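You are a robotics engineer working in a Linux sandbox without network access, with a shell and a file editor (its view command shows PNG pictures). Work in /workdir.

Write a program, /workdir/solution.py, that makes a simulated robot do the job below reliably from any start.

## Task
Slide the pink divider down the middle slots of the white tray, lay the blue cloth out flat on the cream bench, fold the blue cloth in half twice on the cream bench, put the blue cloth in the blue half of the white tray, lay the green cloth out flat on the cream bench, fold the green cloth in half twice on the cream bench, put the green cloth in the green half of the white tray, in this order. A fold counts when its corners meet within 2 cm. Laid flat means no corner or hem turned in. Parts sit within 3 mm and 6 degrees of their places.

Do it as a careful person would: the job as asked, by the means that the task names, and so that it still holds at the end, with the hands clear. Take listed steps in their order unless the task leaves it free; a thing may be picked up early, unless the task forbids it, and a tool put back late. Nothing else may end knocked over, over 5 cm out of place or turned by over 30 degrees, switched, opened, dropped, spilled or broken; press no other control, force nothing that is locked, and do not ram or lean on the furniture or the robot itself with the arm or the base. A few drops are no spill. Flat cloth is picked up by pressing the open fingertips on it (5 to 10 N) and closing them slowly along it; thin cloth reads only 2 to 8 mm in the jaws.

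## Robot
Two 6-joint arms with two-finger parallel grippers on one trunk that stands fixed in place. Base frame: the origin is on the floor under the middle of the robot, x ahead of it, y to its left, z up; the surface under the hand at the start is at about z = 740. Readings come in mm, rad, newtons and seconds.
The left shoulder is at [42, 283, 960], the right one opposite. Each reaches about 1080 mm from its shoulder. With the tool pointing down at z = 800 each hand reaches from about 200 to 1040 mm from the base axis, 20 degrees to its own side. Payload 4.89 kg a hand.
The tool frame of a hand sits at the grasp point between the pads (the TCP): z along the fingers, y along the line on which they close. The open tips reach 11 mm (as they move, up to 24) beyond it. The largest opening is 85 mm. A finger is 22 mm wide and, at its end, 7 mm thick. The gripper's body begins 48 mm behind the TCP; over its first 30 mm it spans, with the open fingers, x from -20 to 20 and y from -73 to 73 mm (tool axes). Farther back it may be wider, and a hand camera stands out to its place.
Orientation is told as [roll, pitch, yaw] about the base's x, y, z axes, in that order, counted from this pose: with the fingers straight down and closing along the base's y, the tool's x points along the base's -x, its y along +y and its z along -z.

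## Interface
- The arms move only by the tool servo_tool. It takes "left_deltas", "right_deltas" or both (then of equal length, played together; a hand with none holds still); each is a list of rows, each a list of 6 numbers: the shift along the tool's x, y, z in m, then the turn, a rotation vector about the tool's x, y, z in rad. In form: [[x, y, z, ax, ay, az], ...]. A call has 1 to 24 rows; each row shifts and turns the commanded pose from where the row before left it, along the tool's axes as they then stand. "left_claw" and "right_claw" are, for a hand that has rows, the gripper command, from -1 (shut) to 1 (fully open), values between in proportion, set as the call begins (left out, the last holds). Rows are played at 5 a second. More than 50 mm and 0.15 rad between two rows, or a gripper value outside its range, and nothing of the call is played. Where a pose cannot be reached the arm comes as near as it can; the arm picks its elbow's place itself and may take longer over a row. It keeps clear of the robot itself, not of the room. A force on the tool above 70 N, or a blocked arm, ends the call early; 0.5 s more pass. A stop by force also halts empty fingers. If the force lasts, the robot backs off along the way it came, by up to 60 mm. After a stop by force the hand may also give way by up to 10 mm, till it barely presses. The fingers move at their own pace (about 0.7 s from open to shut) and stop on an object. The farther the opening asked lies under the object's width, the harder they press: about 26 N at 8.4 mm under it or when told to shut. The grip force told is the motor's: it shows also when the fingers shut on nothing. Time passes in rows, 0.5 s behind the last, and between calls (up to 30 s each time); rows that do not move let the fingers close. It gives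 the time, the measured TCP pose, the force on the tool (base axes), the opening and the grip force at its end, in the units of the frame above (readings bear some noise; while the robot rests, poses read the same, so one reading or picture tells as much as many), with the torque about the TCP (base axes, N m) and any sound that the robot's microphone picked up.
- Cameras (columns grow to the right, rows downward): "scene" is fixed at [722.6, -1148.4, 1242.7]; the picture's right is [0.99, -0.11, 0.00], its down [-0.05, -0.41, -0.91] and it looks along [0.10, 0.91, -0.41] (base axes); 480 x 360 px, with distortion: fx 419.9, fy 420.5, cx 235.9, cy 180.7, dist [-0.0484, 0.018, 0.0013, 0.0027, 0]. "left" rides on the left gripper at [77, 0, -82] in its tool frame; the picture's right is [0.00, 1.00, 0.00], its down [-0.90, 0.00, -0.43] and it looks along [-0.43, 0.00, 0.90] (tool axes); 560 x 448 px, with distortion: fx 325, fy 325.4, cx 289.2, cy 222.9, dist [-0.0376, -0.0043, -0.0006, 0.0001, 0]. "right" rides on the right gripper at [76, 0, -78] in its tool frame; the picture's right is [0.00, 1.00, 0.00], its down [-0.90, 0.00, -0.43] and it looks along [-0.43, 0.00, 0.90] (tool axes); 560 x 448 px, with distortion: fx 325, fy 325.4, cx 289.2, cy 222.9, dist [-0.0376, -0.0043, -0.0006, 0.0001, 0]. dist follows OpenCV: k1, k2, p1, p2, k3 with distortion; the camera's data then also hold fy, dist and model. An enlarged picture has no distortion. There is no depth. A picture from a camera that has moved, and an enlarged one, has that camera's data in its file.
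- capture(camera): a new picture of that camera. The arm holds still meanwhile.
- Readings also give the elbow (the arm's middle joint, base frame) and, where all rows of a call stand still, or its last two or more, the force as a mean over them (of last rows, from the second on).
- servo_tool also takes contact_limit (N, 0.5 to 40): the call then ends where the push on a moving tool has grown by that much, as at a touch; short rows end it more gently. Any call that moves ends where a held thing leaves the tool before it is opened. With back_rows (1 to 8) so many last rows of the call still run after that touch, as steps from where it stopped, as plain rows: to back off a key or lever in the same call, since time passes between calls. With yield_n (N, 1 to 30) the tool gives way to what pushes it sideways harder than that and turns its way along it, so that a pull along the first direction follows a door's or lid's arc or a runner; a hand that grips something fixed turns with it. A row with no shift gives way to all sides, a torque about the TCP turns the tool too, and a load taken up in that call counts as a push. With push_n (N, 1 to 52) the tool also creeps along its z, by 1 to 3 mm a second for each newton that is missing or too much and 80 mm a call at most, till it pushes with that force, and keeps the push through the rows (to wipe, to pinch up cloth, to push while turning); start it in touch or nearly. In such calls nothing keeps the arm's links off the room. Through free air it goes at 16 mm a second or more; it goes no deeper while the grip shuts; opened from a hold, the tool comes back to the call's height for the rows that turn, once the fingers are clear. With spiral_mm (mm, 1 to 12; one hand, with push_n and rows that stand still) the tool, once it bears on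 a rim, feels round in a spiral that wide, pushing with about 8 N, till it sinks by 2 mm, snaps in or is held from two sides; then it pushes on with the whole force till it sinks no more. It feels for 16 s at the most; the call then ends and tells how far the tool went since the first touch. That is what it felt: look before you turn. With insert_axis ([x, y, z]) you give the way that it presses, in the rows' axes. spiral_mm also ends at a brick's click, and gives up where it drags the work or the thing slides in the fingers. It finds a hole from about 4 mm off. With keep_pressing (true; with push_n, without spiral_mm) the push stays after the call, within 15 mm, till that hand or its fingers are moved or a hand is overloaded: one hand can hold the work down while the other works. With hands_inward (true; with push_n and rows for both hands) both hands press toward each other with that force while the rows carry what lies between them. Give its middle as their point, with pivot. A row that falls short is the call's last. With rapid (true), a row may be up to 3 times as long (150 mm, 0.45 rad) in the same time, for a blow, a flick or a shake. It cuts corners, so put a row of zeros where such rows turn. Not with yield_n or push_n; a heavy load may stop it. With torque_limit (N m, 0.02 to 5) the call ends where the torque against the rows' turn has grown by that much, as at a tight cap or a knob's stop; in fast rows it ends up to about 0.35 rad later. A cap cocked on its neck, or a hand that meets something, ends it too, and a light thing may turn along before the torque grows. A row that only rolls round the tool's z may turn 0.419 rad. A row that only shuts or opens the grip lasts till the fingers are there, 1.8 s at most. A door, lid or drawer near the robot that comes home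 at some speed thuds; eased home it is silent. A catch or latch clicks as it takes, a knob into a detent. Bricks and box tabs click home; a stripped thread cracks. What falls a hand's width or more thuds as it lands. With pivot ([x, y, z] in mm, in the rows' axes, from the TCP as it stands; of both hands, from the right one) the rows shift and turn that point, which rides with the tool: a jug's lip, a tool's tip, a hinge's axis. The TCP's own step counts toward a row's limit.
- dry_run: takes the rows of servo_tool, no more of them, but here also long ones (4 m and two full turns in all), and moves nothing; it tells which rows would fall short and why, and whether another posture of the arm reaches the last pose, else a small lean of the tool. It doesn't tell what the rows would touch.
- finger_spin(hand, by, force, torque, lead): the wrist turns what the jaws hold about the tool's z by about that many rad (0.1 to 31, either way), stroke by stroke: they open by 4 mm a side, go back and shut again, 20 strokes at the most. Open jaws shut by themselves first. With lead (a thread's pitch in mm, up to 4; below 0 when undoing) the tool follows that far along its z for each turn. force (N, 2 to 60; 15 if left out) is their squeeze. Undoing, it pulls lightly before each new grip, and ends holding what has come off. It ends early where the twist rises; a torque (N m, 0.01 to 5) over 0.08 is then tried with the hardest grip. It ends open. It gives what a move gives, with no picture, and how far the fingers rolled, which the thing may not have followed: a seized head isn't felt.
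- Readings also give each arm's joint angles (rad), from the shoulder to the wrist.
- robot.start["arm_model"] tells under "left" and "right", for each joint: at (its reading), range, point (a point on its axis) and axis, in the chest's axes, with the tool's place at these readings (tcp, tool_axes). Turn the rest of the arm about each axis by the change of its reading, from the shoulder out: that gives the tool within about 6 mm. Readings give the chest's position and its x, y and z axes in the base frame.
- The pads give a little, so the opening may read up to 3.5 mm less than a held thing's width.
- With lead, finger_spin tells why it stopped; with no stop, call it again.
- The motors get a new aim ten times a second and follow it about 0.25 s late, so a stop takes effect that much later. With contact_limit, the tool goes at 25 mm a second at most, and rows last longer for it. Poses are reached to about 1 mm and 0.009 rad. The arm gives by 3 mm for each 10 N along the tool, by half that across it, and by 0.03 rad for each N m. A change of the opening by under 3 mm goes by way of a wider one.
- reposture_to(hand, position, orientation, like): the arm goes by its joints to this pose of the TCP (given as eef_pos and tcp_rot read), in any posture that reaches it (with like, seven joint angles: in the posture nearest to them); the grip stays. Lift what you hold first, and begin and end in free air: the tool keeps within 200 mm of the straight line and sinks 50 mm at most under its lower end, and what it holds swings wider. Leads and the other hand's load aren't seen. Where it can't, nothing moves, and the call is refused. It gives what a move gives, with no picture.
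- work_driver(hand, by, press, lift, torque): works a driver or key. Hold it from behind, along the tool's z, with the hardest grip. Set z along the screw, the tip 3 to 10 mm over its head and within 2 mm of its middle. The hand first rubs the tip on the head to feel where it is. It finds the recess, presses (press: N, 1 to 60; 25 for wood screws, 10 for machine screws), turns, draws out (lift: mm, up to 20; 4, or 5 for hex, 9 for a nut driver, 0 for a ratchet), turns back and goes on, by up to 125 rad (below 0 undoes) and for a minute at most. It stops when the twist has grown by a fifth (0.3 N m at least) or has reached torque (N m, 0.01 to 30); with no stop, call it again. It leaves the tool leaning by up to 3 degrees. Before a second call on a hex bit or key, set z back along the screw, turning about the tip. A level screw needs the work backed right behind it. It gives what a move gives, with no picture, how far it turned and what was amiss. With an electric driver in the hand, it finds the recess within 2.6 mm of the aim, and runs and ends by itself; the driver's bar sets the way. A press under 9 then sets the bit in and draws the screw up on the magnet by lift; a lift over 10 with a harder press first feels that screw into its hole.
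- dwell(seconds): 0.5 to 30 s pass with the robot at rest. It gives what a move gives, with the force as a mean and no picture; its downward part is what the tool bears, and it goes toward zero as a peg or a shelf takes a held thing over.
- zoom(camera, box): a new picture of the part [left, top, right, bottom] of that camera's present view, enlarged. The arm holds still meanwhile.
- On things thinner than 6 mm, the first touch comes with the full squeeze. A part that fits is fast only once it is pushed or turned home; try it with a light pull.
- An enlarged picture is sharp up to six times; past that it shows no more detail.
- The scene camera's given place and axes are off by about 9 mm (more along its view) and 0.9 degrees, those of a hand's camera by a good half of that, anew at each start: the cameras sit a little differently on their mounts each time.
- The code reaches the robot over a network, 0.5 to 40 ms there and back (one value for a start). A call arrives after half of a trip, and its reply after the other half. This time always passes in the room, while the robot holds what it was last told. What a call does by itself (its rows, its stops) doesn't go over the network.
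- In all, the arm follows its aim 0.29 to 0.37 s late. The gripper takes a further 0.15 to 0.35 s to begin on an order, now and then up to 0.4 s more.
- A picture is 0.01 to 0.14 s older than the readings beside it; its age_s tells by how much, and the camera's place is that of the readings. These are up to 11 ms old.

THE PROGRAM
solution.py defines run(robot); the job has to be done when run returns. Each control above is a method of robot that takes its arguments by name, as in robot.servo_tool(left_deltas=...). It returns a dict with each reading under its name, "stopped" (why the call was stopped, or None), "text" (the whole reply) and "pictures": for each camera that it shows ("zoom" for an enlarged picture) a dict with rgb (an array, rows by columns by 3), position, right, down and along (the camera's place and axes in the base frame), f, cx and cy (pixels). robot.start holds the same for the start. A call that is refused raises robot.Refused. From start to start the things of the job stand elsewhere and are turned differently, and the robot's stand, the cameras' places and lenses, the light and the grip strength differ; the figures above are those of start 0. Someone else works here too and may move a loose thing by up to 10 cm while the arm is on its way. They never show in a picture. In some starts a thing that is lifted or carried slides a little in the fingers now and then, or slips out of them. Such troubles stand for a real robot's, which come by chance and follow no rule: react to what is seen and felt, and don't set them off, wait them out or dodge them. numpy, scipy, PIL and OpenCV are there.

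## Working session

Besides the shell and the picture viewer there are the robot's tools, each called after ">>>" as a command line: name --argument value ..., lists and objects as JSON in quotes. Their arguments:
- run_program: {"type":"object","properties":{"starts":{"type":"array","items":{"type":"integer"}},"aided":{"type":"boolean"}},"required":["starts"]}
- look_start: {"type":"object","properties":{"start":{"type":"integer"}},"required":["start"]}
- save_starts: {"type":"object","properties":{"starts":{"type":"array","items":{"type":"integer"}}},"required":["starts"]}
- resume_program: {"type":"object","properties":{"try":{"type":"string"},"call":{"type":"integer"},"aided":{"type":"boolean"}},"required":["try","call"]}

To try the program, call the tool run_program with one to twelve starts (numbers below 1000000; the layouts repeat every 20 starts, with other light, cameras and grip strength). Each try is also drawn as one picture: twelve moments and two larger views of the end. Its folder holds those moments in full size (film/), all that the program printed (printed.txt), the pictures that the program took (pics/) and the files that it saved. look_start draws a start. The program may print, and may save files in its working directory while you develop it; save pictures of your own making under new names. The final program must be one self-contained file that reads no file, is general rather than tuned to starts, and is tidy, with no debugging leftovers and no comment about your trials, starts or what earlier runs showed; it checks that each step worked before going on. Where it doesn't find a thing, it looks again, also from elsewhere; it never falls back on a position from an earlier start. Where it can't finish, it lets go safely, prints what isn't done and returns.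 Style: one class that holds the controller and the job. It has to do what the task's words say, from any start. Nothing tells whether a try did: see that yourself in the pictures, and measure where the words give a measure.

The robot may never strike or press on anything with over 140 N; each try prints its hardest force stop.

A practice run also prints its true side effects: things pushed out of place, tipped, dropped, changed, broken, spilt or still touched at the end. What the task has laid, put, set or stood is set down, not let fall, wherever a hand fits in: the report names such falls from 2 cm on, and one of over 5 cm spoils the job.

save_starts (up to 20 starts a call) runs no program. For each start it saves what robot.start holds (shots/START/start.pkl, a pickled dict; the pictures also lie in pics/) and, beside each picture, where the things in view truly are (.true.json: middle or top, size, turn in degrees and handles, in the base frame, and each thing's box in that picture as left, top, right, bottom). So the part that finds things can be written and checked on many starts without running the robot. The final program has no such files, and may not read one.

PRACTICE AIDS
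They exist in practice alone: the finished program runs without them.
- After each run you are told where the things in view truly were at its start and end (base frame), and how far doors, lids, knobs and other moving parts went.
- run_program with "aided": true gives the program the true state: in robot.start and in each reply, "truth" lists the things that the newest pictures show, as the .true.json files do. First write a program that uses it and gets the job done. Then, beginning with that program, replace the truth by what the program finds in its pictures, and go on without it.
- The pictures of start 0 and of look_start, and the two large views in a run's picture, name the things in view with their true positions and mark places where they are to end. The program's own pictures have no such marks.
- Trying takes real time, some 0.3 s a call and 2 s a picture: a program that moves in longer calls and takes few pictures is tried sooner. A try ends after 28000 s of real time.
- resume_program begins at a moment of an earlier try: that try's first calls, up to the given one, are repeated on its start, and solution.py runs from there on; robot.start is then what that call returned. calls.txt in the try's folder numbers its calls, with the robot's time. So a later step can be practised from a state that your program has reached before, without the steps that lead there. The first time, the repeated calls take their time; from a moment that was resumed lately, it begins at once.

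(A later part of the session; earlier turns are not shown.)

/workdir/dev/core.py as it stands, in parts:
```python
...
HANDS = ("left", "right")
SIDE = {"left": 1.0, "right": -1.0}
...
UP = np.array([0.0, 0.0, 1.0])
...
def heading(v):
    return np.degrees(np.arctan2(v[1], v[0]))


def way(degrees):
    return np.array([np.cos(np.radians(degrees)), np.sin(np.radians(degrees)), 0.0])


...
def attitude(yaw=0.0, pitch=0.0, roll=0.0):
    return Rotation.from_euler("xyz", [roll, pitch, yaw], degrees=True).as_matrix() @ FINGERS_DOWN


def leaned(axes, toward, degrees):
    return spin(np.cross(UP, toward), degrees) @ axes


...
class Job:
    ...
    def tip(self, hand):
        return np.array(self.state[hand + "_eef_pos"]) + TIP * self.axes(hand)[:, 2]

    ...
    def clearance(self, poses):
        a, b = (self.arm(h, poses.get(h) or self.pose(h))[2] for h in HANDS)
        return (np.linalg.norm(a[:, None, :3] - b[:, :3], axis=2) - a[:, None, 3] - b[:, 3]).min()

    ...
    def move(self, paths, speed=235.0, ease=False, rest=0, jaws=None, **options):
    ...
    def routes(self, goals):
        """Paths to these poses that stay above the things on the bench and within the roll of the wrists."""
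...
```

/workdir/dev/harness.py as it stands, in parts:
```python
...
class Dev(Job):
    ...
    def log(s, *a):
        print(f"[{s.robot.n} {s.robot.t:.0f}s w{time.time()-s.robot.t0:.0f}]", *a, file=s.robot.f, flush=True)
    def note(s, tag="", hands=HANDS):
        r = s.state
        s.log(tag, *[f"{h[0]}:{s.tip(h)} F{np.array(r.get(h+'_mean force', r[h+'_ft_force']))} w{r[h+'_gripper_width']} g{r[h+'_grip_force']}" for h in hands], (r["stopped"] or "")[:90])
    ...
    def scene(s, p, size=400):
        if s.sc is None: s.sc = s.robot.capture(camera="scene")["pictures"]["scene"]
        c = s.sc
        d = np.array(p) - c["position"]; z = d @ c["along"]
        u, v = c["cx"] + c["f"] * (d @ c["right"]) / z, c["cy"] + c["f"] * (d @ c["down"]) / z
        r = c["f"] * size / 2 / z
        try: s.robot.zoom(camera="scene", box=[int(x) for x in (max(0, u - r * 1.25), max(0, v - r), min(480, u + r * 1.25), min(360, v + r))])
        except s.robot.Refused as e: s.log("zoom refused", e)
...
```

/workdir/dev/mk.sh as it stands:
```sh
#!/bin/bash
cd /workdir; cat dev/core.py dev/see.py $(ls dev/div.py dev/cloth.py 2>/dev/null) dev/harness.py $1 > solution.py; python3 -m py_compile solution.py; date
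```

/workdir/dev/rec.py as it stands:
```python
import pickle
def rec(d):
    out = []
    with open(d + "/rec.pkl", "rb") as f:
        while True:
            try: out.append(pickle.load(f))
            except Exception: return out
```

```bash
cd /workdir; cat dev/see.py
```

```text
    def look(self, hand):
        pic = self.robot.capture(camera=hand)["pictures"][hand]
        other = OTHER[hand]
        return dict(pic, hand=hand, opening=self.opening(hand), balls=self.arm(other, self.pose(other))[2])

    def vantage(self, hand, point, distance, yaw, lean):
        """A pose whose camera sees the point clear of the fingers, leaning toward the arm's base as far as needed."""
        hinge = np.cross(UP, ARM_BASE * [1, SIDE[hand], 1] - point)
        for tilt in np.arange(lean, 60, 5):
            axes = spin(hinge, tilt) @ attitude(yaw, 10)
            pose = point + distance * spin(hinge, tilt) @ UP - axes @ CAMERA, axes
            if self.reaches(hand, pose, 25):
                return pose
        raise RuntimeError(f"the {hand} camera cannot be brought there")

    def watch(self, hand, point, distance=420, yaw=0.0, lean=0.0, height=0.0):
        goals = {h: self.parked(h) for h in HANDS if h not in self.held}
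        goals[hand] = self.vantage(hand, self.at(point, height), distance, yaw, lean)
        if self.fault(self.tracks(self.routes(goals))):
            goals = {hand: goals[hand]}
        self.travel(goals, rest=2, jaws={} if hand in self.held else {hand: OPEN})
        return self.look(hand)

    def camera(self, pic, mount=None):
        mount = self.mount[pic["hand"]] if mount is None else mount
        axes = np.stack([pic["right"], pic["down"], pic["along"]], 1)
        return pic["position"] + axes @ mount[:3], axes @ Rotation.from_rotvec(mount[3:]).as_matrix()

    def project(self, pic, points, mount=None):
        place, axes = self.camera(pic, mount)
        q = (points - place) @ axes
        x, y = np.moveaxis(np.clip(q[..., :2] / np.maximum(q[..., 2:], 1e-3), -1.4, 1.4), -1, 0)
        k1, k2, p1, p2, k3 = pic["dist"]
        r = x * x + y * y
        s = 1 + r * (k1 + r * (k2 + r * k3))
        u = x * s + 2 * p1 * x * y + p2 * (r + 2 * x * x)
        v = y * s + p1 * (r + 2 * y * y) + 2 * p2 * x * y
        return np.stack([pic["f"] * u + pic["cx"], pic["fy"] * v + pic["cy"]], -1)

    def uncovered(self, pic, pixels):
        u, v = pixels.T
        rows, columns = pic["rgb"].shape[:2]
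        fingers = (v > pic["cy"] + 15 + pic["opening"] / 4) & (np.abs(u - pic["cx"]) > 1.45 * pic["opening"] - 22)
        return (u > 4) & (u < columns - 5) & (v > 4) & (v < rows - 5) & ~fingers

    def in_sight(self, pic, points):
        """Which points are within the picture and hidden neither by its own fingers nor by the other arm."""
        place = self.camera(pic)[0]
        rays = (points - place) / np.linalg.norm(points - place, axis=1, keepdims=True)
        balls = pic["balls"][:, :3] - place
        misses = (balls ** 2).sum(1) - np.maximum(rays @ balls.T, 0) ** 2 > (pic["balls"][:, 3] + 4) ** 2
        return self.uncovered(pic, self.project(pic, points)) & misses.all(1)

    def plan_view(self, pic, height=1.0, step=1):
        """The picture as a map of the plane this high above the bench, rows along x and columns along y."""
        x, y = np.mgrid[:MAP_SHAPE[0]:step, :MAP_SHAPE[1]:step]
        uv = self.project(pic, np.stack([x, y, 0 * x], -1) + self.at(MAP_ORIGIN, height)).astype(np.float32)
        return cv2.remap(pic["rgb"], uv[..., 0], uv[..., 1], cv2.INTER_LINEAR)

    def blobs(self, mask, step=1, least=500):
        contours = cv2.findContours(mask.astype(np.uint8), cv2.RETR_EXTERNAL, cv2.CHAIN_APPROX_NONE)[0]
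        rings = [(c[:, 0, ::-1] * step + MAP_ORIGIN).astype(np.float32) for c in contours]
        return sorted((r for r in rings if cv2.contourArea(r) > least), key=cv2.contourArea, reverse=True)

    def search(self, near=None):
        """Pictures from one place after another, beginning where the thing was last seen."""
        spots = [(630, -260, 0), (630, 220, 0), (700, -30, 60), (800, -450, 40), (800, 400, -40), (520, -250, 0), (520, 250, 0)]
        for x, y, yaw in ([] if near is None else [(*near[:2], 0)]) + spots:
            free = [h for h in HANDS if h not in self.held] or HANDS
            try:
                yield self.watch(max(free, key=lambda h: SIDE[h] * y), (x, y), 470, yaw)
            except RuntimeError:
                continue

    def spot_tray(self, pic):
        """Rough tray (x, y, z, heading, patch offset, patch half sizes) from its blue and green floor patches."""
        view = self.plan_view(pic, TRAY_FLOOR, 2)
        patches = {}
        for colour in ("blue", "green"):
            boxes = [(cv2.minAreaRect(r), cv2.contourArea(r)) for r in self.blobs(colour_mask(view, colour), 2, 14000)]
            patches[colour] = [box for box, size in boxes if size > 0.88 * np.prod(box[1]) and max(box[1]) < 185]
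        for blue in patches["blue"]:
            for green in patches["green"]:
                between = np.subtract(green[0], blue[0])
                if 165 < np.linalg.norm(between) < 220:
                    return np.r_[blue[0] + between / 2, self.bench + TRAY_FLOOR, wrap(green[2], 90, heading(between)), 97, 80, 80]
        return None

    def patch_rims(self, tray):
        """Points along the rims of both floor patches, with their outward normals."""
        offset, a, b = tray[4:]
        run = np.linspace(-0.9, 0.9, 15)
        rims = [(c + s * a, k * b, s, 0) for c in (-offset, offset) for s in (-1, 1) for k in run]
        rims += [(c + k * a, s * b, 0, s) for c in (-offset, offset) for s in (-1, 1) for k in run]
        axes = spin(UP, tray[3])[:, :2]
        return np.array(rims)[:, :2] @ axes.T + tray[:3], np.array(rims)[:, 2:] @ axes.T

    def patch_edges(self, pic, tray, span):
        """Where the picture shows the rims within so many pixels: places, normals and which of them count."""
        points, outward = self.patch_rims(tray)
        uv = self.project(pic, points)
        normals = (self.project(pic, points + np.cross(UP, outward)) - uv)[:, ::-1] * [1, -1]
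        normals *= np.sign((normals * (self.project(pic, points + outward) - uv)).sum(1, keepdims=True))
        normals /= np.linalg.norm(normals, axis=1, keepdims=True) + 1e-9
        sight = self.camera(pic)[0] - points
        floor, rim = ((points + sight * h / sight[:, 2:] - tray[:3]) @ spin(UP, tray[3]) for h in (0, TRAY_WALL + 2))
        good = (np.abs(rim[:, :2]) < TRAY_HALF - 7).all(1) & self.in_sight(pic, points)
        if self.tray is not None:
            good &= (1.6 * rim[:, 0] - 0.6 * floor[:, 0]) * np.sign(floor[:, 0]) > 8
        if "blue" in self.done:
            good &= floor[:, 0] > 0
        steps = np.arange(-span, span + 0.01, 0.25)
        probes = uv[:, None] + steps[:, None] * normals[:, None]
        rgb = cv2.GaussianBlur(pic["rgb"].astype(np.float32), (0, 0), 1.0)
        pale = rgb[..., 0] if span < 3 else 150 * rgb[..., 0] / (rgb.max(2) + 5)
        slope = 4 * np.gradient(map_coordinates(pale, [probes[..., 1], probes[..., 0]], order=3, mode="nearest"), axis=1)
        best = np.clip(slope.argmax(1), 1, len(steps) - 2)
        before, peak, after = (slope[np.arange(len(best)), best + k] for k in (-1, 0, 1))
        shift = 0.5 * (before - after) / (before - 2 * peak + after - 1e-9)
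        return uv + (steps[best] + shift / 4)[:, None] * normals, normals, good & (peak > 5) & (np.abs(shift) < 1)

    def fit_tray(self, pics, tray, calibrate=False):
        """Fit the tray to the pictures, and with calibrate also the camera mounts. Tells whether it fits well."""
        free = np.arange(19) if calibrate else np.array([0, 1, 3])
        scale = np.r_[np.ones(7), np.tile([5, 5, 5, 0.01, 0.01, 0.01], 2)]
        state = np.r_[tray, self.mount["left"], self.mount["right"]]

        def errors(values):
            state[free] = values
            points = self.patch_rims(state[:7])[0]
            self.mount = {"left": state[7:13].copy(), "right": state[13:].copy()}
            misses = [((self.project(pic, points) - uv) * normals).sum(1)[good] for pic, (uv, normals, good) in zip(pics, edges)]
            return np.concatenate(misses + [0.3 * state[7:] / scale[7:]])

        for span in (24, 10, 4, 2):
            edges = [self.patch_edges(pic, state[:7], span) for pic in pics]
            left = errors(least_squares(errors, state[free], loss="soft_l1", f_scale=0.3, x_scale=scale[free]).x)[:-12]
        self.dbg = len(left), np.percentile(np.abs(left), 75)
        if len(left) < 25 or np.percentile(np.abs(left), 75) > (0.4 if calibrate else 1.0):
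            return False
        self.tray = state[:7].copy()
        return True

    def calibrate(self):
        """Find the tray and learn from it how the hand cameras sit and how high the bench is."""
        for pic in self.search():
            tray = self.spot_tray(pic)
            if tray is None:
                continue
            near = "left" if tray[1] > 0 else "right"
            along = wrap(tray[3] + 90, 180, -60 * SIDE[near])
            views = [(OTHER[near], 400, 80 * SIDE[near], 25), (OTHER[near], 300, 0, 30), (OTHER[near], 330, 130 * SIDE[near], 30),
                     (near, 330, 70 * SIDE[near], 25), (near, 230, 0, -15), (near, 270, along, 0)]
            pics = [pic]
            for hand, *view in views:
                try:
                    pics.append(self.watch(hand, tray, *view))
                except RuntimeError:
                    continue
            if self.fit_tray(pics, tray, calibrate=True):
                self.bench = self.tray[2] - TRAY_FLOOR
                return
            self.mount = {hand: np.zeros(6) for hand in HANDS}
        raise RuntimeError("the tray was not found")

    def find_tray(self, hand):
        """Bring the tray's place up to date, also if it has been moved."""
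        for distance in (300, 450, 520):
            pic = self.watch(hand, self.tray, distance, wrap(self.tray[3] + 90, 180, -60 * SIDE[hand]))
            if self.fit_tray([pic], self.tray):
                return
            tray = self.spot_tray(pic)
            if tray is not None and self.fit_tray([pic], np.r_[tray[:4], self.tray[4:]]):
                return
        raise RuntimeError("the tray was lost from sight")

    def tray_ring(self, margin=0.0):
        return rectangle(self.tray, self.tray[3], TRAY_HALF + margin)

    def note_bench(self, pic):
        """Add the part of the bench top that this picture shows to the map of it."""
        view = cv2.GaussianBlur(self.plan_view(pic, 0, 4), (0, 0), 0.8).astype(float)
        cells = np.argwhere(np.ones(view.shape[:2])) * 4 + MAP_ORIGIN
        seen = self.in_sight(pic, np.c_[cells, np.full(len(cells), self.bench)]).reshape(view.shape[:2])
        r, g, b = np.moveaxis(np.log(view + 4), 2, 0)
        warm, red = (r + g) / 2 - b, r - g
        below = np.linalg.norm(cells - self.camera(pic)[0][:2], axis=1).reshape(seen.shape) < 220
        plain = seen & below & (np.abs(red) < 0.25) & (warm > 0) & (view.max(2) < 245)
        cream = seen & (np.abs(warm - np.median(warm[plain])) < 0.45 * np.median(warm[plain])) & (np.abs(red - np.median(red[plain])) < 0.07)
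        for ring in self.blobs(cv2.morphologyEx(cream.astype(np.uint8), cv2.MORPH_OPEN, np.ones((5, 5))), 4)[:1]:
            paint(self.top, cv2.convexHull(ring)[:, 0], 1)

    def room(self, name, metric=cv2.DIST_L2):
        """A map of the distance to the bench's edge, the tray and every thing but the named one."""
        free = self.top.copy()
        for ring in [self.tray_ring()] + [ring for other, ring in self.things.items() if other != name]:
            paint(free, ring, 0)
        return cv2.distanceTransform(free, metric, 3)

    def work_spot(self, name):
        """The middle of the widest free square of the bench that both hands can work on."""
        x, y = np.indices(MAP_SHAPE) + MAP_ORIGIN[:, None, None]
        remote = np.hypot(x - 590, 0.6 * y)
        merit = np.minimum(self.room(name, cv2.DIST_C), 165) - 0.03 * remote - np.maximum(remote - 70, 0)
        return self.at(np.unravel_index(merit.argmax(), MAP_SHAPE) + MAP_ORIGIN)

    def survey(self):
        for pic in islice(self.search(), 2):
            self.note_bench(pic)
            for colour in COLOURS:
                ring = self.outline(pic, colour)
                if ring is not None and area(ring) > area(self.things.get(colour, ring[:3])):
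                    self.things[colour] = ring
        cells = cv2.findNonZero(self.top)
        paint(self.top, cv2.convexHull(cells)[:, 0, ::-1] + MAP_ORIGIN, 1)

    def outline(self, pic, colour):
        """The cloth's outline on the bench, anticlockwise, a point for each millimetre."""
        mask = colour_mask(self.plan_view(pic), colour).astype(np.uint8)
        paint(mask, self.tray_ring(), 0)
        rings = self.blobs(cv2.morphologyEx(mask, cv2.MORPH_CLOSE, np.ones((3, 3))), least=2500)
        if not rings:
            return None
        ring = gaussian_filter1d(rings[0].astype(float), 1.0, axis=0, mode="wrap")
        ring = np.vstack([ring, ring[:1]])[::int(np.sign(cv2.contourArea(rings[0], True)))]
        run = np.r_[0, np.cumsum(np.linalg.norm(np.diff(ring, axis=0), axis=1))]
        marks = np.arange(0, run[-1], 1.0)
        return np.c_[np.interp(marks, run, ring[:, 0]), np.interp(marks, run, ring[:, 1]), np.full(len(marks), self.bench)]

    def corners(self, pic, ring):
        """The points of the outline, each with a doubt that is low where it looks like one of the cloth's own corners."""
        back, ahead = np.roll(ring, 12, 0) - ring, np.roll(ring, -12, 0) - ring
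        angles = (heading(back.T) - heading(ahead.T)) % 360
        seen = self.in_sight(pic, ring)
        found = []
        for i in np.flatnonzero((angles == minimum_filter1d(angles, 31, mode="wrap")) & (angles < 155)):
            if not seen.take(range(i - 24, i + 25), mode="wrap").all():
                continue
            sides = [fit_line(ring.take(i + sign * np.arange(5, 30), 0, mode="wrap")) for sign in (1, -1)]
            angle = (heading(sides[1][1]) - heading(sides[0][1])) % 360
            apex = crossing(*sides)
            blunt = np.linalg.norm(apex - ring[i])
            bend = max(side[2] for side in sides)
            doubt = ((angle - 87) / (9 if angle > 87 else 14)) ** 2 + (max(blunt - 2, 0) / 1.5) ** 2 + (bend / 0.8) ** 2
            found.append(Corner(doubt, apex if blunt < 4 else ring[i], way(heading(sides[0][1]) + angle / 2 + 180), sides[0][1], sides[1][1], (angle, blunt, bend)))
        return sorted(found, key=lambda corner: corner.doubt)

    def quad(self, ring):
        """The four corners of the quadrangle that fits the outline, and how far the two are apart at most."""
        box = cv2.boxPoints(cv2.minAreaRect(ring[:, :2].astype(np.float32)))
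        marks = np.sort(np.linalg.norm(ring[:, None, :2] - box, axis=2).argmin(0))
        spans = np.diff(np.r_[marks, marks[0] + len(ring)])
        if spans.min() < 40:
            return ring[marks], np.inf
        sides = [fit_line(ring.take(np.arange(i + n // 8, i + n - n // 8), 0, mode="wrap")) for i, n in zip(marks, spans)]
        corners = np.array([crossing(sides[k - 1], sides[k]) for k in range(4)])
        rim = np.vstack([np.linspace(corners[k - 1], corners[k], 150) for k in range(4)])
        distances = np.linalg.norm(ring[:, None] - rim, axis=2)
        return corners, max(distances.min(0).max(), distances.min(1).max())

    def find_cloth(self, colour):
        """A picture of the whole cloth and its outline in it."""
        near = self.things[colour].mean(0) if colour in self.things else None
        for pic in self.search(near):
            ring = self.outline(pic, colour)
            if ring is not None and not self.in_sight(pic, ring).all():
                pic = next(self.search((ring.min(0) + ring.max(0)) / 2))
                ring = self.outline(pic, colour)
            if ring is not None:
                self.things[colour] = ring
                return pic, ring
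        raise RuntimeError(f"the {colour} cloth was not found")
```

```bash
cd /workdir; cat dev/div.py; cat dev/harness.py; cat dev/f2.py; cat dev/fake.py; cat dev/replay.py
```

```text
    def pink_extremes(self, pic):
        """Directions in the picture, and how far the pink region reaches in each where nothing cuts it off."""
        mask = colour_mask(cv2.resize(pic["rgb"], None, fx=2, fy=2, interpolation=cv2.INTER_CUBIC), "pink").astype(np.uint8)
        contours = cv2.findContours(cv2.morphologyEx(mask, cv2.MORPH_OPEN, np.ones((3, 3))), cv2.RETR_EXTERNAL, cv2.CHAIN_APPROX_NONE)[0]
        areas = [cv2.contourArea(c) for c in contours]
        if max(areas, default=0) < 500:
            return np.zeros((0, 2)), np.zeros(0)
        points = np.vstack([c[:, 0] for c, size in zip(contours, areas) if size > 0.1 * max(areas)]) / 2 - 0.25
        directions = np.array([way(a)[:2] for a in range(0, 360, 5)])
        outermost = points[(points @ directions.T).argmax(0)]
        free = self.uncovered(pic, outermost)
        return directions[free], (outermost * directions).sum(1)[free]

    def fit_divider(self, pics, centre, axes, slack):
        """Fit the divider's pose to its silhouettes; slack is the leeway along (mm) and about (degrees) its own axes."""
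        extremes = [self.pink_extremes(pic) for pic in pics]

        def pose(values):
            change = values[:6] * slack
            return centre + axes @ change[:3], axes @ Rotation.from_rotvec(np.radians(change[3:])).as_matrix()

        def errors(values):
            middle, turn = pose(values)
            corners = middle + BOX * DIVIDER_HALF @ turn.T
            misses = [(self.project(pic, corners) @ directions.T).max(0) - reach - values[6] for pic, (directions, reach) in zip(pics, extremes)]
            return np.concatenate(misses + [2 * values])

        values = least_squares(errors, np.zeros(7), loss="soft_l1").x
        values = least_squares(errors, values, loss="cauchy", f_scale=0.8).x
        left = np.abs(errors(values)[:-7])
        return *pose(values), np.median(left) if len(left) > 20 else np.inf

    def find_divider(self, near=None):
        for pic in self.search(near):
            rings = self.blobs(colour_mask(self.plan_view(pic, 25, 2), "pink"), 2)
            if not rings:
                continue
            middle, size, turn = cv2.minAreaRect(rings[0])
            turn += 90 * (size[1] > size[0])
            hand = "left" if middle[1] > 100 else "right"
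            across = wrap(turn + 90, 180, -20 * SIDE[hand])
            pics = [self.watch(hand, middle, 290, across, 35), self.watch(hand, middle, 270, across)]
            standing = self.fit_divider(pics, self.at(middle, 28.5), spin(UP, turn), [30, 30, 3, 1, 1, 15])
            lying = self.fit_divider(pics, self.at(middle, 4), spin(UP, turn) @ spin([1, 0, 0], 90), [30, 30, 10, 15, 5, 15])
            centre, axes, misfit = lying if lying[2] < 0.7 * standing[2] else standing
            self.log("divider", centre, heading(axes[:, 0]), axes[2] * 57.3, standing[2], lying[2])
            if misfit < 1.5:
                return centre, axes
        raise RuntimeError("the divider was not found")

    def slot(self):
        return self.tray[:3] + DIVIDER_HALF[2] * UP, spin(UP, self.tray[3] + 90)

    def divider_grip(self, centre, axes):
        """The most upright grip on the top edge that reaches both the standing divider and the slots."""
        seat, seat_axes = self.slot()
        choices = []
        for hand, flip, turn, pitch, lean in product(HANDS, (0, 180), (0, 180), (0, 15, -15, 28, -28, 40, -40), (0, 3, -3, 6, -6)):
            tilt = spin(axes[:, 0], lean) @ axes
            grip = centre - 17 * axes[:, 2] + 20 * tilt[:, 2], tilt @ attitude(flip, pitch)
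            goal = seat + 50 * UP, seat_axes @ spin(UP, turn) @ attitude(flip, pitch)
            if all(self.reaches(hand, pose) for pose in (grip, (grip[0] + 45 * UP, grip[1]), goal)):
                rolls = sum(abs(self.arm(hand, pose)[1] + 40 * SIDE[hand]) for pose in (grip, goal))
                choices.append((abs(pitch) + 10 * abs(lean) + rolls / 20, hand, grip, tilt, turn))
        if not choices:
            raise RuntimeError("the divider is out of reach")
        return min(choices, key=lambda choice: choice[0])[1:]

    def take_divider(self, centre, axes):
        """Grip and lift the divider. Gives the hand, the divider's pose in it, and its turn in the slots."""
        hand, (point, tool), leaning, turn = self.divider_grip(centre, axes)
        self.travel({hand: (point + 45 * UP, tool)}, jaws={hand: 50}, rest=2)
        moved = self.fit_divider([self.look(hand)], centre, axes, [4, 4, 0.1, 0.1, 0.1, 2])
        self.log("moved", moved[0] - centre, moved[2])
        if np.linalg.norm(moved[0] - centre) > 5 or moved[2] > 4:
            return None
        if not self.move({hand: (point, tool)}, contact_limit=8):
            self.move({hand: (point + 45 * UP, tool)})
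            return None
        self.set_jaws({hand: 0}, rest=1)
        tip, tool = self.pose(hand)
        length, thickness = unit(tool.T @ leaning[:, 0] * [1, 0, 1]), np.round(tool.T @ leaning[:, 1])
        self.held[hand] = "divider"
        self.move({hand: (tip + 45 * UP, None)}, speed=80)
        return hand, (tool.T @ (centre - tip) * [1, 0, 1], np.c_[length, thickness, np.cross(length, thickness)]), turn

    def placing(self, hold, centre, axes):
        """The hand's pose that brings the held divider to this pose."""
        tool = axes @ hold[1].T
        return centre - tool @ hold[0], tool

    def check_hold(self, hand, hold, turn):
        """Show the divider to the other camera. Gives its pose in the hand, or None if it is gone."""
        spot = self.at([600, 170 * SIDE[hand]], 130)
        facing = heading(spot - ARM_BASE * [1, -SIDE[hand], 1])
        shown = self.placing(hold, spot, spin(UP, wrap(facing + 90, 180, self.tray[3] + 90 + turn)))
        self.travel({hand: shown}, ease=True)
        if self.opening(hand) < 3:
            return None
        pic = self.watch(OTHER[hand], spot, 290, facing, 58, 130)
        tip, tool = self.pose(hand)
        centre, axes, misfit = self.fit_divider([pic], tip + tool @ hold[0], tool @ hold[1], [10, 0.3, 10, 0.1, 10, 0.3])
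        seen = tool.T @ (centre - tip), tool.T @ axes
        self.log("in hand", seen[0] - hold[0], Rotation.from_matrix(hold[1].T @ seen[1]).as_rotvec() * 57.3, misfit, centre, self.robot.truth.get("pink divider"))
        slipped = np.linalg.norm(seen[0] - hold[0]) > 2.2 or Rotation.from_matrix(hold[1].T @ seen[1]).magnitude() > 0.016
        return seen if slipped and misfit < 1.5 else hold

    def slide_in(self, hand, hold, turn, aside):
        """One lower corner into its slot and against the wall, then the other, then down. Tells whether it is home."""
        def pose(height, along=0.0, tilt=0.0):
            seat, axes = self.slot()
            axes = axes @ spin(UP, turn)
            corner = DIVIDER_HALF * [1, 0, -1]
            tilted = axes @ spin([0, 1, 0], tilt)
            return self.placing(hold, seat + axes @ (corner + [along, aside, height]) - tilted @ corner, tilted)

        self.travel({hand: pose(TRAY_WALL + 30, -2, 5)}, ease=True, rest=2)
        if not self.fit_tray([self.look(hand)], self.tray):
            self.find_tray(hand)
            return False
        self.log("tray", self.tray * 10)
        self.move({hand: pose(TRAY_WALL + 5, -2, 5)}, rest=1)
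        steps = [[pose(TRAY_WALL - 9, -2, 5)], [pose(TRAY_WALL - 9, 2, 5), pose(TRAY_WALL - 9, 2)], [pose(20, 1), pose(-4, 1)]]
        for path in steps:
            ok = self.move({hand: path}, contact_limit=8)
            self.note("step", [hand]); self.log(self.tip(hand) - path[-1][0], Rotation.from_matrix(self.axes(hand) @ path[-1][1].T).as_rotvec() * 57.3)
            if not ok:
                break
        if self.tip(hand)[2] - pose(0)[0][2] < 5:
            return True
        self.move({hand: (self.tip(hand) + 45 * UP, None)}, speed=80)
        return False

    def insert_divider(self):
        near = None
        for _ in range(6):
            centre, axes = self.find_divider(near)
            seat, seat_axes = self.slot()
            if np.linalg.norm(centre - seat) < 4 and abs(axes[:, 1] @ seat_axes[:, 1]) > 0.997:
                return
            near = centre
            taken = self.take_divider(centre, axes)
            if taken is None:
                continue
            hand, hold, turn = taken
            for aside in (0, 0, 1.5, -1.5, 3, -3):
                hold = self.check_hold(hand, hold, turn)
                if hold is None or self.slide_in(hand, hold, turn, aside):
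                    break
            self.set_jaws({hand: 40}, rest=1)
            del self.held[hand]
            self.move({hand: (self.tip(hand) + 50 * UP, None)})
            self.find_tray(hand)
            near = self.tray
        raise RuntimeError("the divider would not go into its slots")


import time, os, re, pickle
np.set_printoptions(precision=1, suppress=True, linewidth=220)
class Spy:
    def __init__(s, robot):
        s.r = robot; s.start = robot.start; s.Refused = robot.Refused; s.n = 0; s.t0 = time.time(); s.truth = {}; s.eat(robot.start)
        s.f = open("log.txt", "w"); s.rec = open("rec.pkl", "wb")
    def eat(s, r):
        for t in r.get("truth") or []: s.truth[t["name"]] = t
        if "time_s" in r: s.t = r["time_s"]
    def __getattr__(s, name):
        def call(**kw):
            r = getattr(s.r, name)(**kw); s.n += 1; s.eat(r)
            pickle.dump((s.n, name, kw, {k: v for k, v in r.items() if k != "pictures"}, {c: dict(p, rgb=None) for c, p in r.get("pictures", {}).items()}), s.rec); s.rec.flush()
            return r
        return call
class Dev(Job):
    def __init__(s, robot):
        super().__init__(Spy(robot))
        m = re.search(r"start(\d+)", os.getcwd()); s.no = int(m.group(1)) if m else 0
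        s.sc = robot.start.get("pictures", {}).get("scene")
    def log(s, *a):
        print(f"[{s.robot.n} {s.robot.t:.0f}s w{time.time()-s.robot.t0:.0f}]", *a, file=s.robot.f, flush=True)
    def note(s, tag="", hands=HANDS):
        r = s.state
        s.log(tag, *[f"{h[0]}:{s.tip(h)} F{np.array(r.get(h+'_mean force', r[h+'_ft_force']))} w{r[h+'_gripper_width']} g{r[h+'_grip_force']}" for h in hands], (r["stopped"] or "")[:90])
    def own(s, colour):
        t = s.robot.truth.get(colour + " cloth")
        return None if t is None else np.array(t["own_corners"])
    def show(s, colour, tag=""):
        t = s.robot.truth.get(colour + " cloth")
        if t:
            c = s.own(colour); s.log("  TRUE", tag, c.astype(int).tolist(), t["lies_open"], t["top_z"], np.linalg.norm(c - np.roll(c, -1, 0), axis=1))
    def scene(s, p, size=400):
        if s.sc is None: s.sc = s.robot.capture(camera="scene")["pictures"]["scene"]
        c = s.sc
        d = np.array(p) - c["position"]; z = d @ c["along"]
        u, v = c["cx"] + c["f"] * (d @ c["right"]) / z, c["cy"] + c["f"] * (d @ c["down"]) / z
        r = c["f"] * size / 2 / z
        try: s.robot.zoom(camera="scene", box=[int(x) for x in (max(0, u - r * 1.25), max(0, v - r), min(480, u + r * 1.25), min(360, v + r))])
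        except s.robot.Refused as e: s.log("zoom refused", e)
def run(robot):
    import traceback
    s = Dev(robot)
    try: main(s)
    except Exception as e: s.log("CRASH", " < ".join(f"{f.name}:{f.lineno}" for f in traceback.extract_tb(e.__traceback__)[::-1]), repr(e))
def main(s):
    s.calibrate(); pickle.dump((s.mount, s.tray, s.bench), open("cal.pkl", "wb"))
    with np.printoptions(precision=2): s.log(s.tray)
    s.insert_divider()
import numpy as np, pickle
from scipy.spatial.transform import Rotation
FD = np.diag([-1., 1, -1])
class Fake:
    class Refused(Exception): pass
    thick = 7.7
    def __init__(s, n=0):
        s.start = pickle.load(open(f"/workdir/shots/{n}/start.pkl", "rb")); s.st = dict(s.start, text="", stopped=None); s.t = 0
    def servo_tool(s, **k):
        st = dict(s.st)
        for h in ("left", "right"):
            if h + "_deltas" not in k: continue
            p = np.array(st[h + "_eef_pos"], float); R = Rotation.from_euler("xyz", st[h + "_tcp_rot"]).as_matrix() @ FD
            for r in k[h + "_deltas"]:
                assert np.linalg.norm(r[:3]) <= .05 and np.linalg.norm(r[3:]) <= .15, r
                p = p + R @ r[:3] * 1000; R = R @ Rotation.from_rotvec(r[3:]).as_matrix()
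            st[h + "_eef_pos"] = p; st[h + "_tcp_rot"] = Rotation.from_matrix(R @ FD).as_euler("xyz"); n = len(k[h + "_deltas"])
            if h + "_claw" in k: st[h + "_gripper_width"] = max(s.thick, (k[h + "_claw"] + 1) * 42.5)
        s.t += n * .2 + .5; st["time_s"] = s.t; s.st = st
        return st
    def capture(s, camera): return dict(s.st, pictures=s.start["pictures"])
import sys, glob, json, pickle, cv2, numpy as np
sys.path.insert(0, '/workdir/dev'); sys.path.insert(0, '/workdir')
from rec import rec
import solution as S
class R0:
    Refused = Exception
    def __init__(s, st): s.start = st
def load(d, rgb=True):
    """job and list of pics (with n, truth, state) of a run"""
    R = rec(d); j = S.Job(R0(R[0][3])); out = []; truth = {}
    caps = [r for r in R if r[1] == "capture" and r[2]["camera"] != "scene"]
    files = sorted((f for f in glob.glob(d + "/pics/*.png") if f.endswith(("left.png", "right.png"))), key=lambda f: int(f.split("/")[-1].split("_")[0]))
    pos = [json.load(open(f[:-4] + ".json"))["position"] for f in files]; k = 0
    for n, name, kw, r, pics in R:
        for t in r.get("truth") or []: truth[t["name"]] = t
        if "left_eef_pos" in r: j.state = r
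        if name == "capture" and kw["camera"] != "scene":
            h = kw["camera"]; o = S.OTHER[h]
            m = [i for i in range(k, len(files)) if np.abs(np.array(pos[i]) - pics[h]["position"]).max() < 0.06]
            if not m: continue
            k = m[0] + 1; f = files[m[0]]
            out.append(dict(pics[h], rgb=cv2.imread(f)[:, :, ::-1].copy() if rgb else None, hand=h, opening=j.opening(h), balls=j.arm(o, j.pose(o))[2], n=n, truth=dict(truth), state=j.state, file=f))
    try: j.mount, j.tray, j.bench = pickle.load(open(d + "/cal.pkl", "rb"))
    except Exception: pass
    return j, out
```

```bash
cd /workdir; cat dev/ex.py; echo ------; cat dev/e11.py; echo -----; cat dev/e12.py; echo ----; cat dev/base.py; cat dev/sheet.py; cat dev/last.sh; cat dev/rec.py; ls; ls runs 2>/dev/null | tail -30; cat shots/0/pics/000_left.true.json | head -80
```

```text
class Ex(Dev):
    def over(s, hand, p, h=400, yaw=0, pitch=10, more={}, **kw):
        R = attitude(yaw, pitch)
        cam = s.at(p, h) - way(yaw) * h * np.tan(np.radians(25.4 - pitch - 13))
        s.move({hand: (cam - R @ np.array([77, 0, -80 - TIP]), R), **more}, rest=1, **kw)
        return s.look(hand)
    def inward(s, pic, colour, c):
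        ring = s.outline(pic, colour, c); i = np.argmin(np.linalg.norm(ring - c[:2], axis=1)); n = len(ring)
        ks = range(i - 8, i + 9)
        i = min(ks, key=lambda k: np.linalg.norm(ring[(k + 10) % n] - ring[(k - 10) % n])) % n
        d = unit(unit(ring[(i + 22) % n] - ring[i]) + unit(ring[(i - 22) % n] - ring[i]))
        return np.r_[d, 0]
    def pinch(s, spots, gap=22, force=7, mode="push", high=70):
        s.move({h: [(s.at(p, high), R), (s.at(p, 9), R)] for h, (p, R) in spots.items()}, jaws={h: gap for h in spots})
        drop = 57 - np.sqrt(57 ** 2 - max(gap / 2 - 6, 0) ** 2)
        if mode == "push":
            s.move({h: (s.at(p, 1 - drop), R) for h, (p, R) in spots.items()}, speed=25)
            s.set_jaws({h: 4.5 for h in spots}, rest=3, push_n=force); s.note("half", spots)
            s.set_jaws({h: 0 for h in spots}, rest=1)
        else:
            s.move({h: (s.at(p, 1 - 0.3 * force - drop), R) for h, (p, R) in spots.items()}, speed=25)
            s.set_jaws({h: 0 for h in spots}, rest=4)
        s.note("pinch", spots)
    def press(s, spots, gap=0, force=6):
        drop = 57 - np.sqrt(57 ** 2 - max(gap / 2 - 6, 0) ** 2)
        s.move({h: [(s.at(p, 40), R), (s.at(p, 8 - drop), R)] for h, (p, R) in spots.items()}, jaws={h: gap for h in spots})
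        s.move({h: (s.at(p, 1.2 - drop - 0.3 * force), R) for h, (p, R) in spots.items()}, speed=25); s.note("press", spots)
    def lift(s, hands, h=40):
        s.move({k: (s.tip(k) + UP * h, None) for k in hands})
    def lean(s, hand, tilt):
        return spin([0, 1, 0], -tilt) @ attitude(-90 * SIDE[hand])
    def edge_grip(s, ys, ex=458, tilt=55, gap=40):
        R = {h: s.lean(h, tilt) for h in ys}
        n = np.array([np.cos(np.radians(tilt)), 0, np.sin(np.radians(tilt))])
        low = lambda h, x, z: (np.array([ex + x, ys[h], s.bench + z]) + n * gap / 2, R[h])
        s.move({h: [low(h, -45, 60), low(h, -45, -24)] for h in ys}, jaws={h: gap for h in ys}); s.note("below", ys)
        s.move({h: [low(h, -6, -24), low(h, -5, -10)] for h in ys}, speed=60); s.note("under", ys); s.look(list(ys)[0])
        s.move({h: (np.array([ex - 3, ys[h], s.bench + 3]), R[h]) for h in ys}, jaws={h: 5 for h in ys}, rest=3)
        s.set_jaws({h: 0 for h in ys}, rest=1); s.note("shut", ys); s.look(list(ys)[0])
    def fold(s, hands, x1, col, top=0.36):
        p = {h: s.tip(h) for h in hands}; x0 = p[hands[0]][0]; L = x1 - x0
        path = {h: [(np.array([x0 + L * u, p[h][1], s.bench + z]), s.lean(h, t)) for u, z, t in [(0.04, 0.08 * L, 50), (0.2, top * 0.72 * L, 30), (0.5, top * L, 0), (0.8, top * 0.62 * L, -20), (0.95, 0.1 * L, -30), (1, 10, -30)]] for h in hands}
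        s.move({h: q[:3] for h, q in path.items()}, speed=120); s.note("mid", hands); s.scene([x0 + L / 2, np.mean([q[1] for q in p.values()]), 790], 260)
        s.move({h: q[3:] for h, q in path.items()}, speed=120); s.note("over", hands); s.show(col); s.look(hands[0])
        s.set_jaws({h: 16 for h in hands}, rest=1)
        s.move({h: [(s.tip(h) + [30, 0, 2], None), (s.tip(h) + [40, 0, 60], None)] for h in hands}, speed=100); s.show(col, "folded")
------
def tilt(R, d, deg):
    return spin(np.cross(UP, d), deg) @ R
def crease(s, spots, d, half, gap, col, force=7, t=40):
    s.pinch(spots, gap=gap, force=force)
    P = lambda u, z, a: {h: (s.at(np.array([p[0], p[1], 0]) + d * u, z), tilt(R, d, a)) for h, (p, R) in spots.items()}
    cat = lambda *ps: {h: [p[h] for p in ps] for h in spots}
    s.move(cat(P(0, half + 12, 0), P(-70, half + 12, 0)), speed=120, rest=2); s.note("hung", spots); s.show(col)
    m = np.mean([p for p, R in spots.values()], 0); s.scene(s.at(m[:2] - 70 * d[:2], 70), 260)
    s.move(cat(P(-55, half - 10, 5), P(-10, half * 0.5, 20), P(45, 25, t), P(70, 9, t)), speed=100); s.note("laid", spots); s.show(col)
    s.scene(s.at(m, 20), 260)
    s.set_jaws({h: 12 for h in spots}, rest=1)
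    s.move(cat(P(95, 16, t), P(105, 70, t)), speed=100); s.show(col, "released")
def run(robot):
    s = Ex(robot); col = "blue"; s.show(col, "start")
    park = {"left": ([520, 230, 900], attitude(-30)), "right": ([520, -330, 900], attitude(30))}
    s.move({"left": ([600, 100, 850], attitude(-90)), "right": ([600, -200, 850], attitude(90))})
    crease(s, {"left": ([600, 38], attitude(-90)), "right": ([598, -148], attitude(90))}, way(180), 136, 44, col)
    s.over("right", [610, -50], h=300, more={"left": ([500, 300, 1000], attitude())}); s.show(col, "fold 1"); c = s.own(col)
    m = (c[0] + c[1]) / 2 - [66, 0, 0]
    crease(s, {"right": (m[:2], attitude())}, way(-90), 136, 60, col)
    s.over("right", [610, -50], h=250); s.show(col, "fold 2"); c = s.own(col)
    s.scene(s.at(m, 20), 200)
    m = (c[0] + c[1]) / 2 + [-66, -130 + 25, 0]
    s.pinch({"right": (m[:2] + [0, 15], attitude())}, gap=60)
    s.move({"right": (s.tip("right") + [0, 60, 160], None)}, speed=100, rest=2); s.note("up"); s.show(col); s.scene(s.tip("right") - UP * 70, 240); s.look("right")
-----
def tilt(R, d, deg):
    return spin(np.cross(UP, d), deg) @ R
def run(robot):
    s = Ex(robot); col = "blue"; k = int(re.search(r"/(\d+)_start", os.getcwd()).group(1)) - 16
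    V, flip = [(("B", "D"), True), (("C", "A"), True), (("B", "D"), False)][k]
    s.log(V, flip, time.strftime("%X")); c = s.own(col); C = {"left": c[0] * [1, 1, 0], "right": c[1] * [1, 1, 0]}
    spots = {}
    for h, v in zip(HANDS, V):
        g = SIDE[h]; dg = unit([-1, -g, 0])
        spots[h] = {"A": (C[h] + dg * 30, attitude(-45 * g)), "B": (C[h] + dg * 27, attitude(-135 * g)),
                    "C": (C[h] + dg * 8, tilt(attitude(-45 * g), -dg, 2)), "D": (C[h] + [-10, -g * 27, 0], attitude(0))}[v]
    s.move({h: (s.at(p, 120), R) for h, (p, R) in spots.items()})
    s.pinch(spots, gap=40)
    s.lift(HANDS, 60); s.note("up"); s.show(col); s.look("left"); s.look("right")
    y = {"left": -55 + 95, "right": -55 - 95}
    t = 25
    P = lambda x, z, a: {h: (np.array([x, y[h], 740 + z]), tilt(R, way(180), a)) for h, (p, R) in spots.items()}
    cat = lambda *ps: {h: [p[h] for p in ps] for h in spots}
    x0 = 770 if flip else 480
    s.move(cat(P(600, 200, 10), P(x0, 300, t if flip else 0)), ease=True)
    s.move({h: (s.tip(h) + [0, SIDE[h] * 45, 0], None) for h in HANDS}, speed=12, contact_limit=2); s.note("taut")
    y = {h: s.tip(h)[1] - 2 * SIDE[h] for h in HANDS}; s.show(col); s.scene([x0, -55, 920], 360)
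    if flip:
        s.move(cat(P(760, 250, t), P(530, 30, t), P(500, 10, t)), speed=130); s.show(col)
        s.set_jaws({h: 20 for h in HANDS}, rest=1)
        s.move(cat(P(475, 50, t)), speed=100)
    else:
        s.move(cat(P(490, 250, 0), P(720, 30, 0), P(740, 8, 0)), speed=130); s.show(col)
        s.move(cat(P(736, -0.5, 0)), speed=25)
        s.move({h: (s.tip(h) + [5, SIDE[h] * (5 if v == "B" else 18), 1.5], None) for h, v in zip(HANDS, V)}, jaws={h: 40 for h in HANDS}, speed=30, rest=2); s.note("unpinched")
        s.lift(HANDS, 50)
    s.show(col, "released")
    s.over("right", [610, -50], h=350, more={"left": ([500, 300, 1000], attitude())}); s.show(col, "end")
    s.state = s.robot.dwell(seconds=10); s.show(col, "later")
----
import time, json, pickle
import numpy as np, cv2
from scipy.spatial.transform import Rotation as Rot, Slerp
np.set_printoptions(precision=1, suppress=True, linewidth=200)
DOWN = np.diag([-1.0, 1.0, -1.0])
HANDS = ("left", "right")
def rot(roll=0, pitch=0, yaw=0):
    return Rot.from_euler("xyz", [roll, pitch, yaw], degrees=True).as_matrix() @ DOWN
class Base:
    def __init__(s, robot):
        s.robot = robot; s.last = robot.start; s.t0 = time.time(); s.n = 0
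    def pos(s, h): return np.array(s.last[h + "_eef_pos"], float)
    def rot(s, h): return Rot.from_euler("xyz", s.last[h + "_tcp_rot"]).as_matrix() @ DOWN
    def note(s, tag=""):
        r = s.last
        print(f"[{s.n}] {tag} t={r['time_s']:.1f} wall={time.time()-s.t0:.0f}", *[f"{h[0]}:{s.pos(h)} {np.degrees(r[h+'_tcp_rot'])} F{np.array(r[h+'_ft_force'])} w{r[h+'_gripper_width']} g{r[h+'_grip_force']}" for h in HANDS], r["stopped"] or "")
    def servo(s, **kw):
        s.last = s.robot.servo_tool(**kw); s.n += 1
        return s.last
    def move(s, step=45, turn=0.14, claw=None, hold=0, opts=None, **ways):
        """ways: hand -> list of (pos, rot)"""
        ways = {h: (w if isinstance(w, list) else [w]) for h, w in ways.items()}
        path = {h: [(s.pos(h), s.rot(h))] for h in ways}
        for i in range(max(len(w) for w in ways.values())):
            tg = {}
            n = 1
            for h, w in ways.items():
                p0, R0 = path[h][-1]
                p, R = w[min(i, len(w) - 1)]
                p = p0 if p is None else np.array(p, float); R = R0 if R is None else R
                rv = Rot.from_matrix(R0.T @ R).as_rotvec()
                tg[h] = (p0, R0, p, rv)
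                n = max(n, int(np.ceil(np.linalg.norm(p - p0) / step)), int(np.ceil(np.linalg.norm(rv) / turn)))
            for h, (p0, R0, p, rv) in tg.items():
                for k in range(1, n + 1):
                    path[h].append((p0 + (p - p0) * k / n, R0 @ Rot.from_rotvec(rv * k / n).as_matrix()))
        rows = {}
        for h, P in path.items():
            rows[h] = [[*map(float, R0.T @ (p - p0) / 1000), *map(float, Rot.from_matrix(R0.T @ R).as_rotvec())] for (p0, R0), (p, R) in zip(P, P[1:])] + [[0.0] * 6] * hold
        N = len(next(iter(rows.values())))
        for a in range(0, N, 24):
            kw = {h + "_deltas": r[a:a + 24] for h, r in rows.items()}
            for h, c in (claw or {}).items(): kw[h + "_claw"] = float(np.clip(c / 42.5 - 1, -1, 1))
            s.servo(**kw, **(opts or {}))
            if s.last["stopped"]: break
        return s.last
    def grip(s, rows=5, opts=None, **w):
        kw = {}
        for h, c in w.items():
            kw[h + "_deltas"] = [[0.0] * 6] * rows; kw[h + "_claw"] = float(np.clip(c / 42.5 - 1, -1, 1))
        return s.servo(**kw, **(opts or {}))
    def cap(s, cam):
        r = s.robot.capture(camera=cam); s.n += 1; s.truth = {t["name"]: t for t in r.get("truth", [])} if isinstance(r.get("truth"), list) else r.get("truth")
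        return r["pictures"][cam]
    def zoom(s, cam, box):
        r = s.robot.zoom(camera=cam, box=[int(b) for b in box]); s.n += 1
        return r["pictures"]["zoom"]
    def tr(s, name):
        for t in s.last.get("truth", []):
            if t["name"] == name: return t
        return getattr(s, "truth", {}).get(name)
    def show(s, name="blue cloth"):
        t = s.tr(name)
        if t:
            c = np.array(t["own_corners"]); print("   ", name, c.tolist(), t["lies_open"], t["top_z"], np.linalg.norm(c - np.roll(c, -1, 0), axis=1), {k: v for k, v in t.items() if k not in ("name", "own_corners", "corners", "centre", "lies_open", "top_z")})
            return c
    def scene(s, p, size=450):
        c = s.robot.start["pictures"].get("scene") or getattr(s, "sc", None) or s.cap("scene"); s.sc = c
        d = np.array(p) - c["position"]; z = d @ c["along"]
        u, v = c["cx"] + c["f"] * (d @ c["right"]) / z, c["cy"] + c["f"] * (d @ c["down"]) / z
        r = c["f"] * size / 2 / z
        return s.zoom("scene", [max(0, u - r * 1.25), max(0, v - r), min(480, u + r * 1.25), min(360, v + r)])
import sys, cv2, numpy as np, os
def sheet(files, out, cols=3, w=560, h=448):
    ims = []
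    for f in files:
        im = cv2.imread(f) if isinstance(f, str) else f
        k = min(w / im.shape[1], h / im.shape[0]); im = cv2.resize(im, None, fx=k, fy=k, interpolation=cv2.INTER_AREA if k < 1 else cv2.INTER_CUBIC)
        c = np.zeros((h, w, 3), np.uint8); c[:im.shape[0], :im.shape[1]] = im[:h, :w]
        if isinstance(f, str): cv2.putText(c, os.path.basename(f)[:-4], (3, 14), 0, 0.5, (0, 0, 255), 1, cv2.LINE_AA)
        ims.append(c)
    while len(ims) % cols: ims.append(ims[0] * 0)
    cv2.imwrite(out, np.vstack([np.hstack(ims[i:i + cols]) for i in range(0, len(ims), cols)]))
if __name__ == "__main__":
    cols, w = int(sys.argv[1]), int(sys.argv[2])
    sheet(sys.argv[3:], "/workdir/view/s.png", cols, w, int(w * 0.8))
#!/bin/bash
# usage: last.sh cols width [grep] -> logs of newest batch and a sheet
cd /workdir; n=$(ls runs | tail -1 | cut -d_ -f1); date
for d in runs/${n}_*; do echo "== $d"; grep -E "${3:-.}" $d/log.txt | cut -c1-${4:-230}; done
python3 dev/sheet.py ${1:-4} ${2:-400} $(ls runs/${n}_*/pics/*.png | grep -v /000_)
import pickle
def rec(d):
    out = []
    with open(d + "/rec.pkl", "rb") as f:
        while True:
            try: out.append(pickle.load(f))
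            except Exception: return out
__pycache__
dev
old
pics
runs
shots
solution.py
start0
view
009_start6
010_start16
011_start16
012_start16
013_start16
014_start16
015_start16
016_start16
017_start16
018_start16
019_start0
019_start1
019_start2
019_start5
019_start8
019_start9
020_start10
020_start11
020_start12
020_start13
020_start14
020_start15
021_start101
021_start102
021_start108
021_start110
021_start114
021_start117
021_start119
021_start123
{"time_s": 0.0, "things": [{"name": "pink divider", "centre": [882.0, -98.0, 769.0], "size": [178.0, 8.0, 50.0], "yaw": -117.0, "tilt": 0, "foot_top_z": [744.0, 794.0], "box": [-8, 279, 91, 338]}, {"name": "blue cloth", "centre": [591.0, 192.0, 758.0], "corners": [[504.0, 197.0, 743.0], [645.0, 73.0, 770.0], [692.0, 172.0, 748.0], [570.0, 300.0, 745.0]], "top_z": 796.0, "own_corners": [[541.0, 289.0, 742.0], [538.0, 195.0, 741.0], [585.0, 93.0, 741.0], [669.0, 233.0, 742.0]], "lies_open": 0.31, "box": [153, -18, 378, 175]}, {"name": "cream bench", "top": [768.0, -76.0, 740.0], "size": [1098.0, 620.0], "yaw": -90.0}, {"name": "blue half of the white tray", "top": [582.0, -386.0, 743.0], "size": [176.0, 176.0], "yaw": -90.0}, {"name": "green cloth", "centre": [808.0, 244.0, 755.0], "corners": [[731.0, 222.0, 778.0], [809.0, 119.0, 741.0], [899.0, 269.0, 746.0], [850.0, 372.0, 741.0]], "top_z": 788.0, "own_corners": [[793.0, 214.0, 745.0], [809.0, 119.0, 741.0], [855.0, 172.0, 741.0], [855.0, 356.0, 741.0]], "lies_open": 0.37, "box": [220, 204, 406, 318]}, {"name": "green half of the white tray", "top": [774.0, -386.0, 743.0], "size": [176.0, 176.0], "yaw": -90.0}, {"name": "white cloth tray", "centre": [678.0, -386.0, 758.0], "size": [188.0, 380.0, 36.0], "yaw": -90.0, "tilt": 0, "foot_top_z": [740.0, 776.0]}]}
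```

View /workdir/start0/pics/000_scene.png

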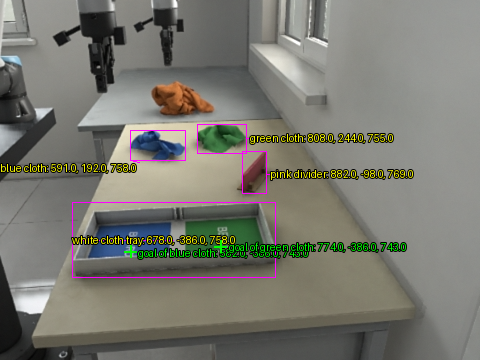

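View /workdir/start0/pics/000_left.png

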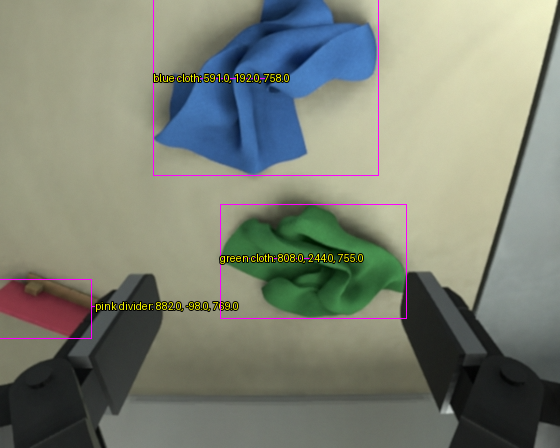

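```bash
cd /workdir; cat > dev/f3.py <<'E'
def main(s):
    s.fault = lambda t: None
    ang = {0: 90, 1: 45, 2: 0, 3: 20}[s.no]
    e = way(ang); c = np.array([610., -50, 790])
    P = lambda r, sp=0: {h: (c + SIDE[h] * r * e, leaned(attitude(heading(-SIDE[h] * e)), SIDE[h] * e, sp)) for h in HANDS}
    if ang < 30:
        e = way(180 - ang)
    s.move(s.routes(P(130)))
    for sp in (0, 5):
        s.move(P(85, sp))
        try: s.move(P(30, sp), contact_limit=3, speed=10)
        except Exception as x: s.log(x)
        s.log(ang, sp, np.linalg.norm(s.tip("left") - s.tip("right")), s.clearance({}), s.state["text"][:300].replace("\n", " ")); s.note()
        s.scene(c + 130 * UP, 400)
E
dev/mk.sh dev/f3.py
```

```text
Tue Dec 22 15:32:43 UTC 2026
```

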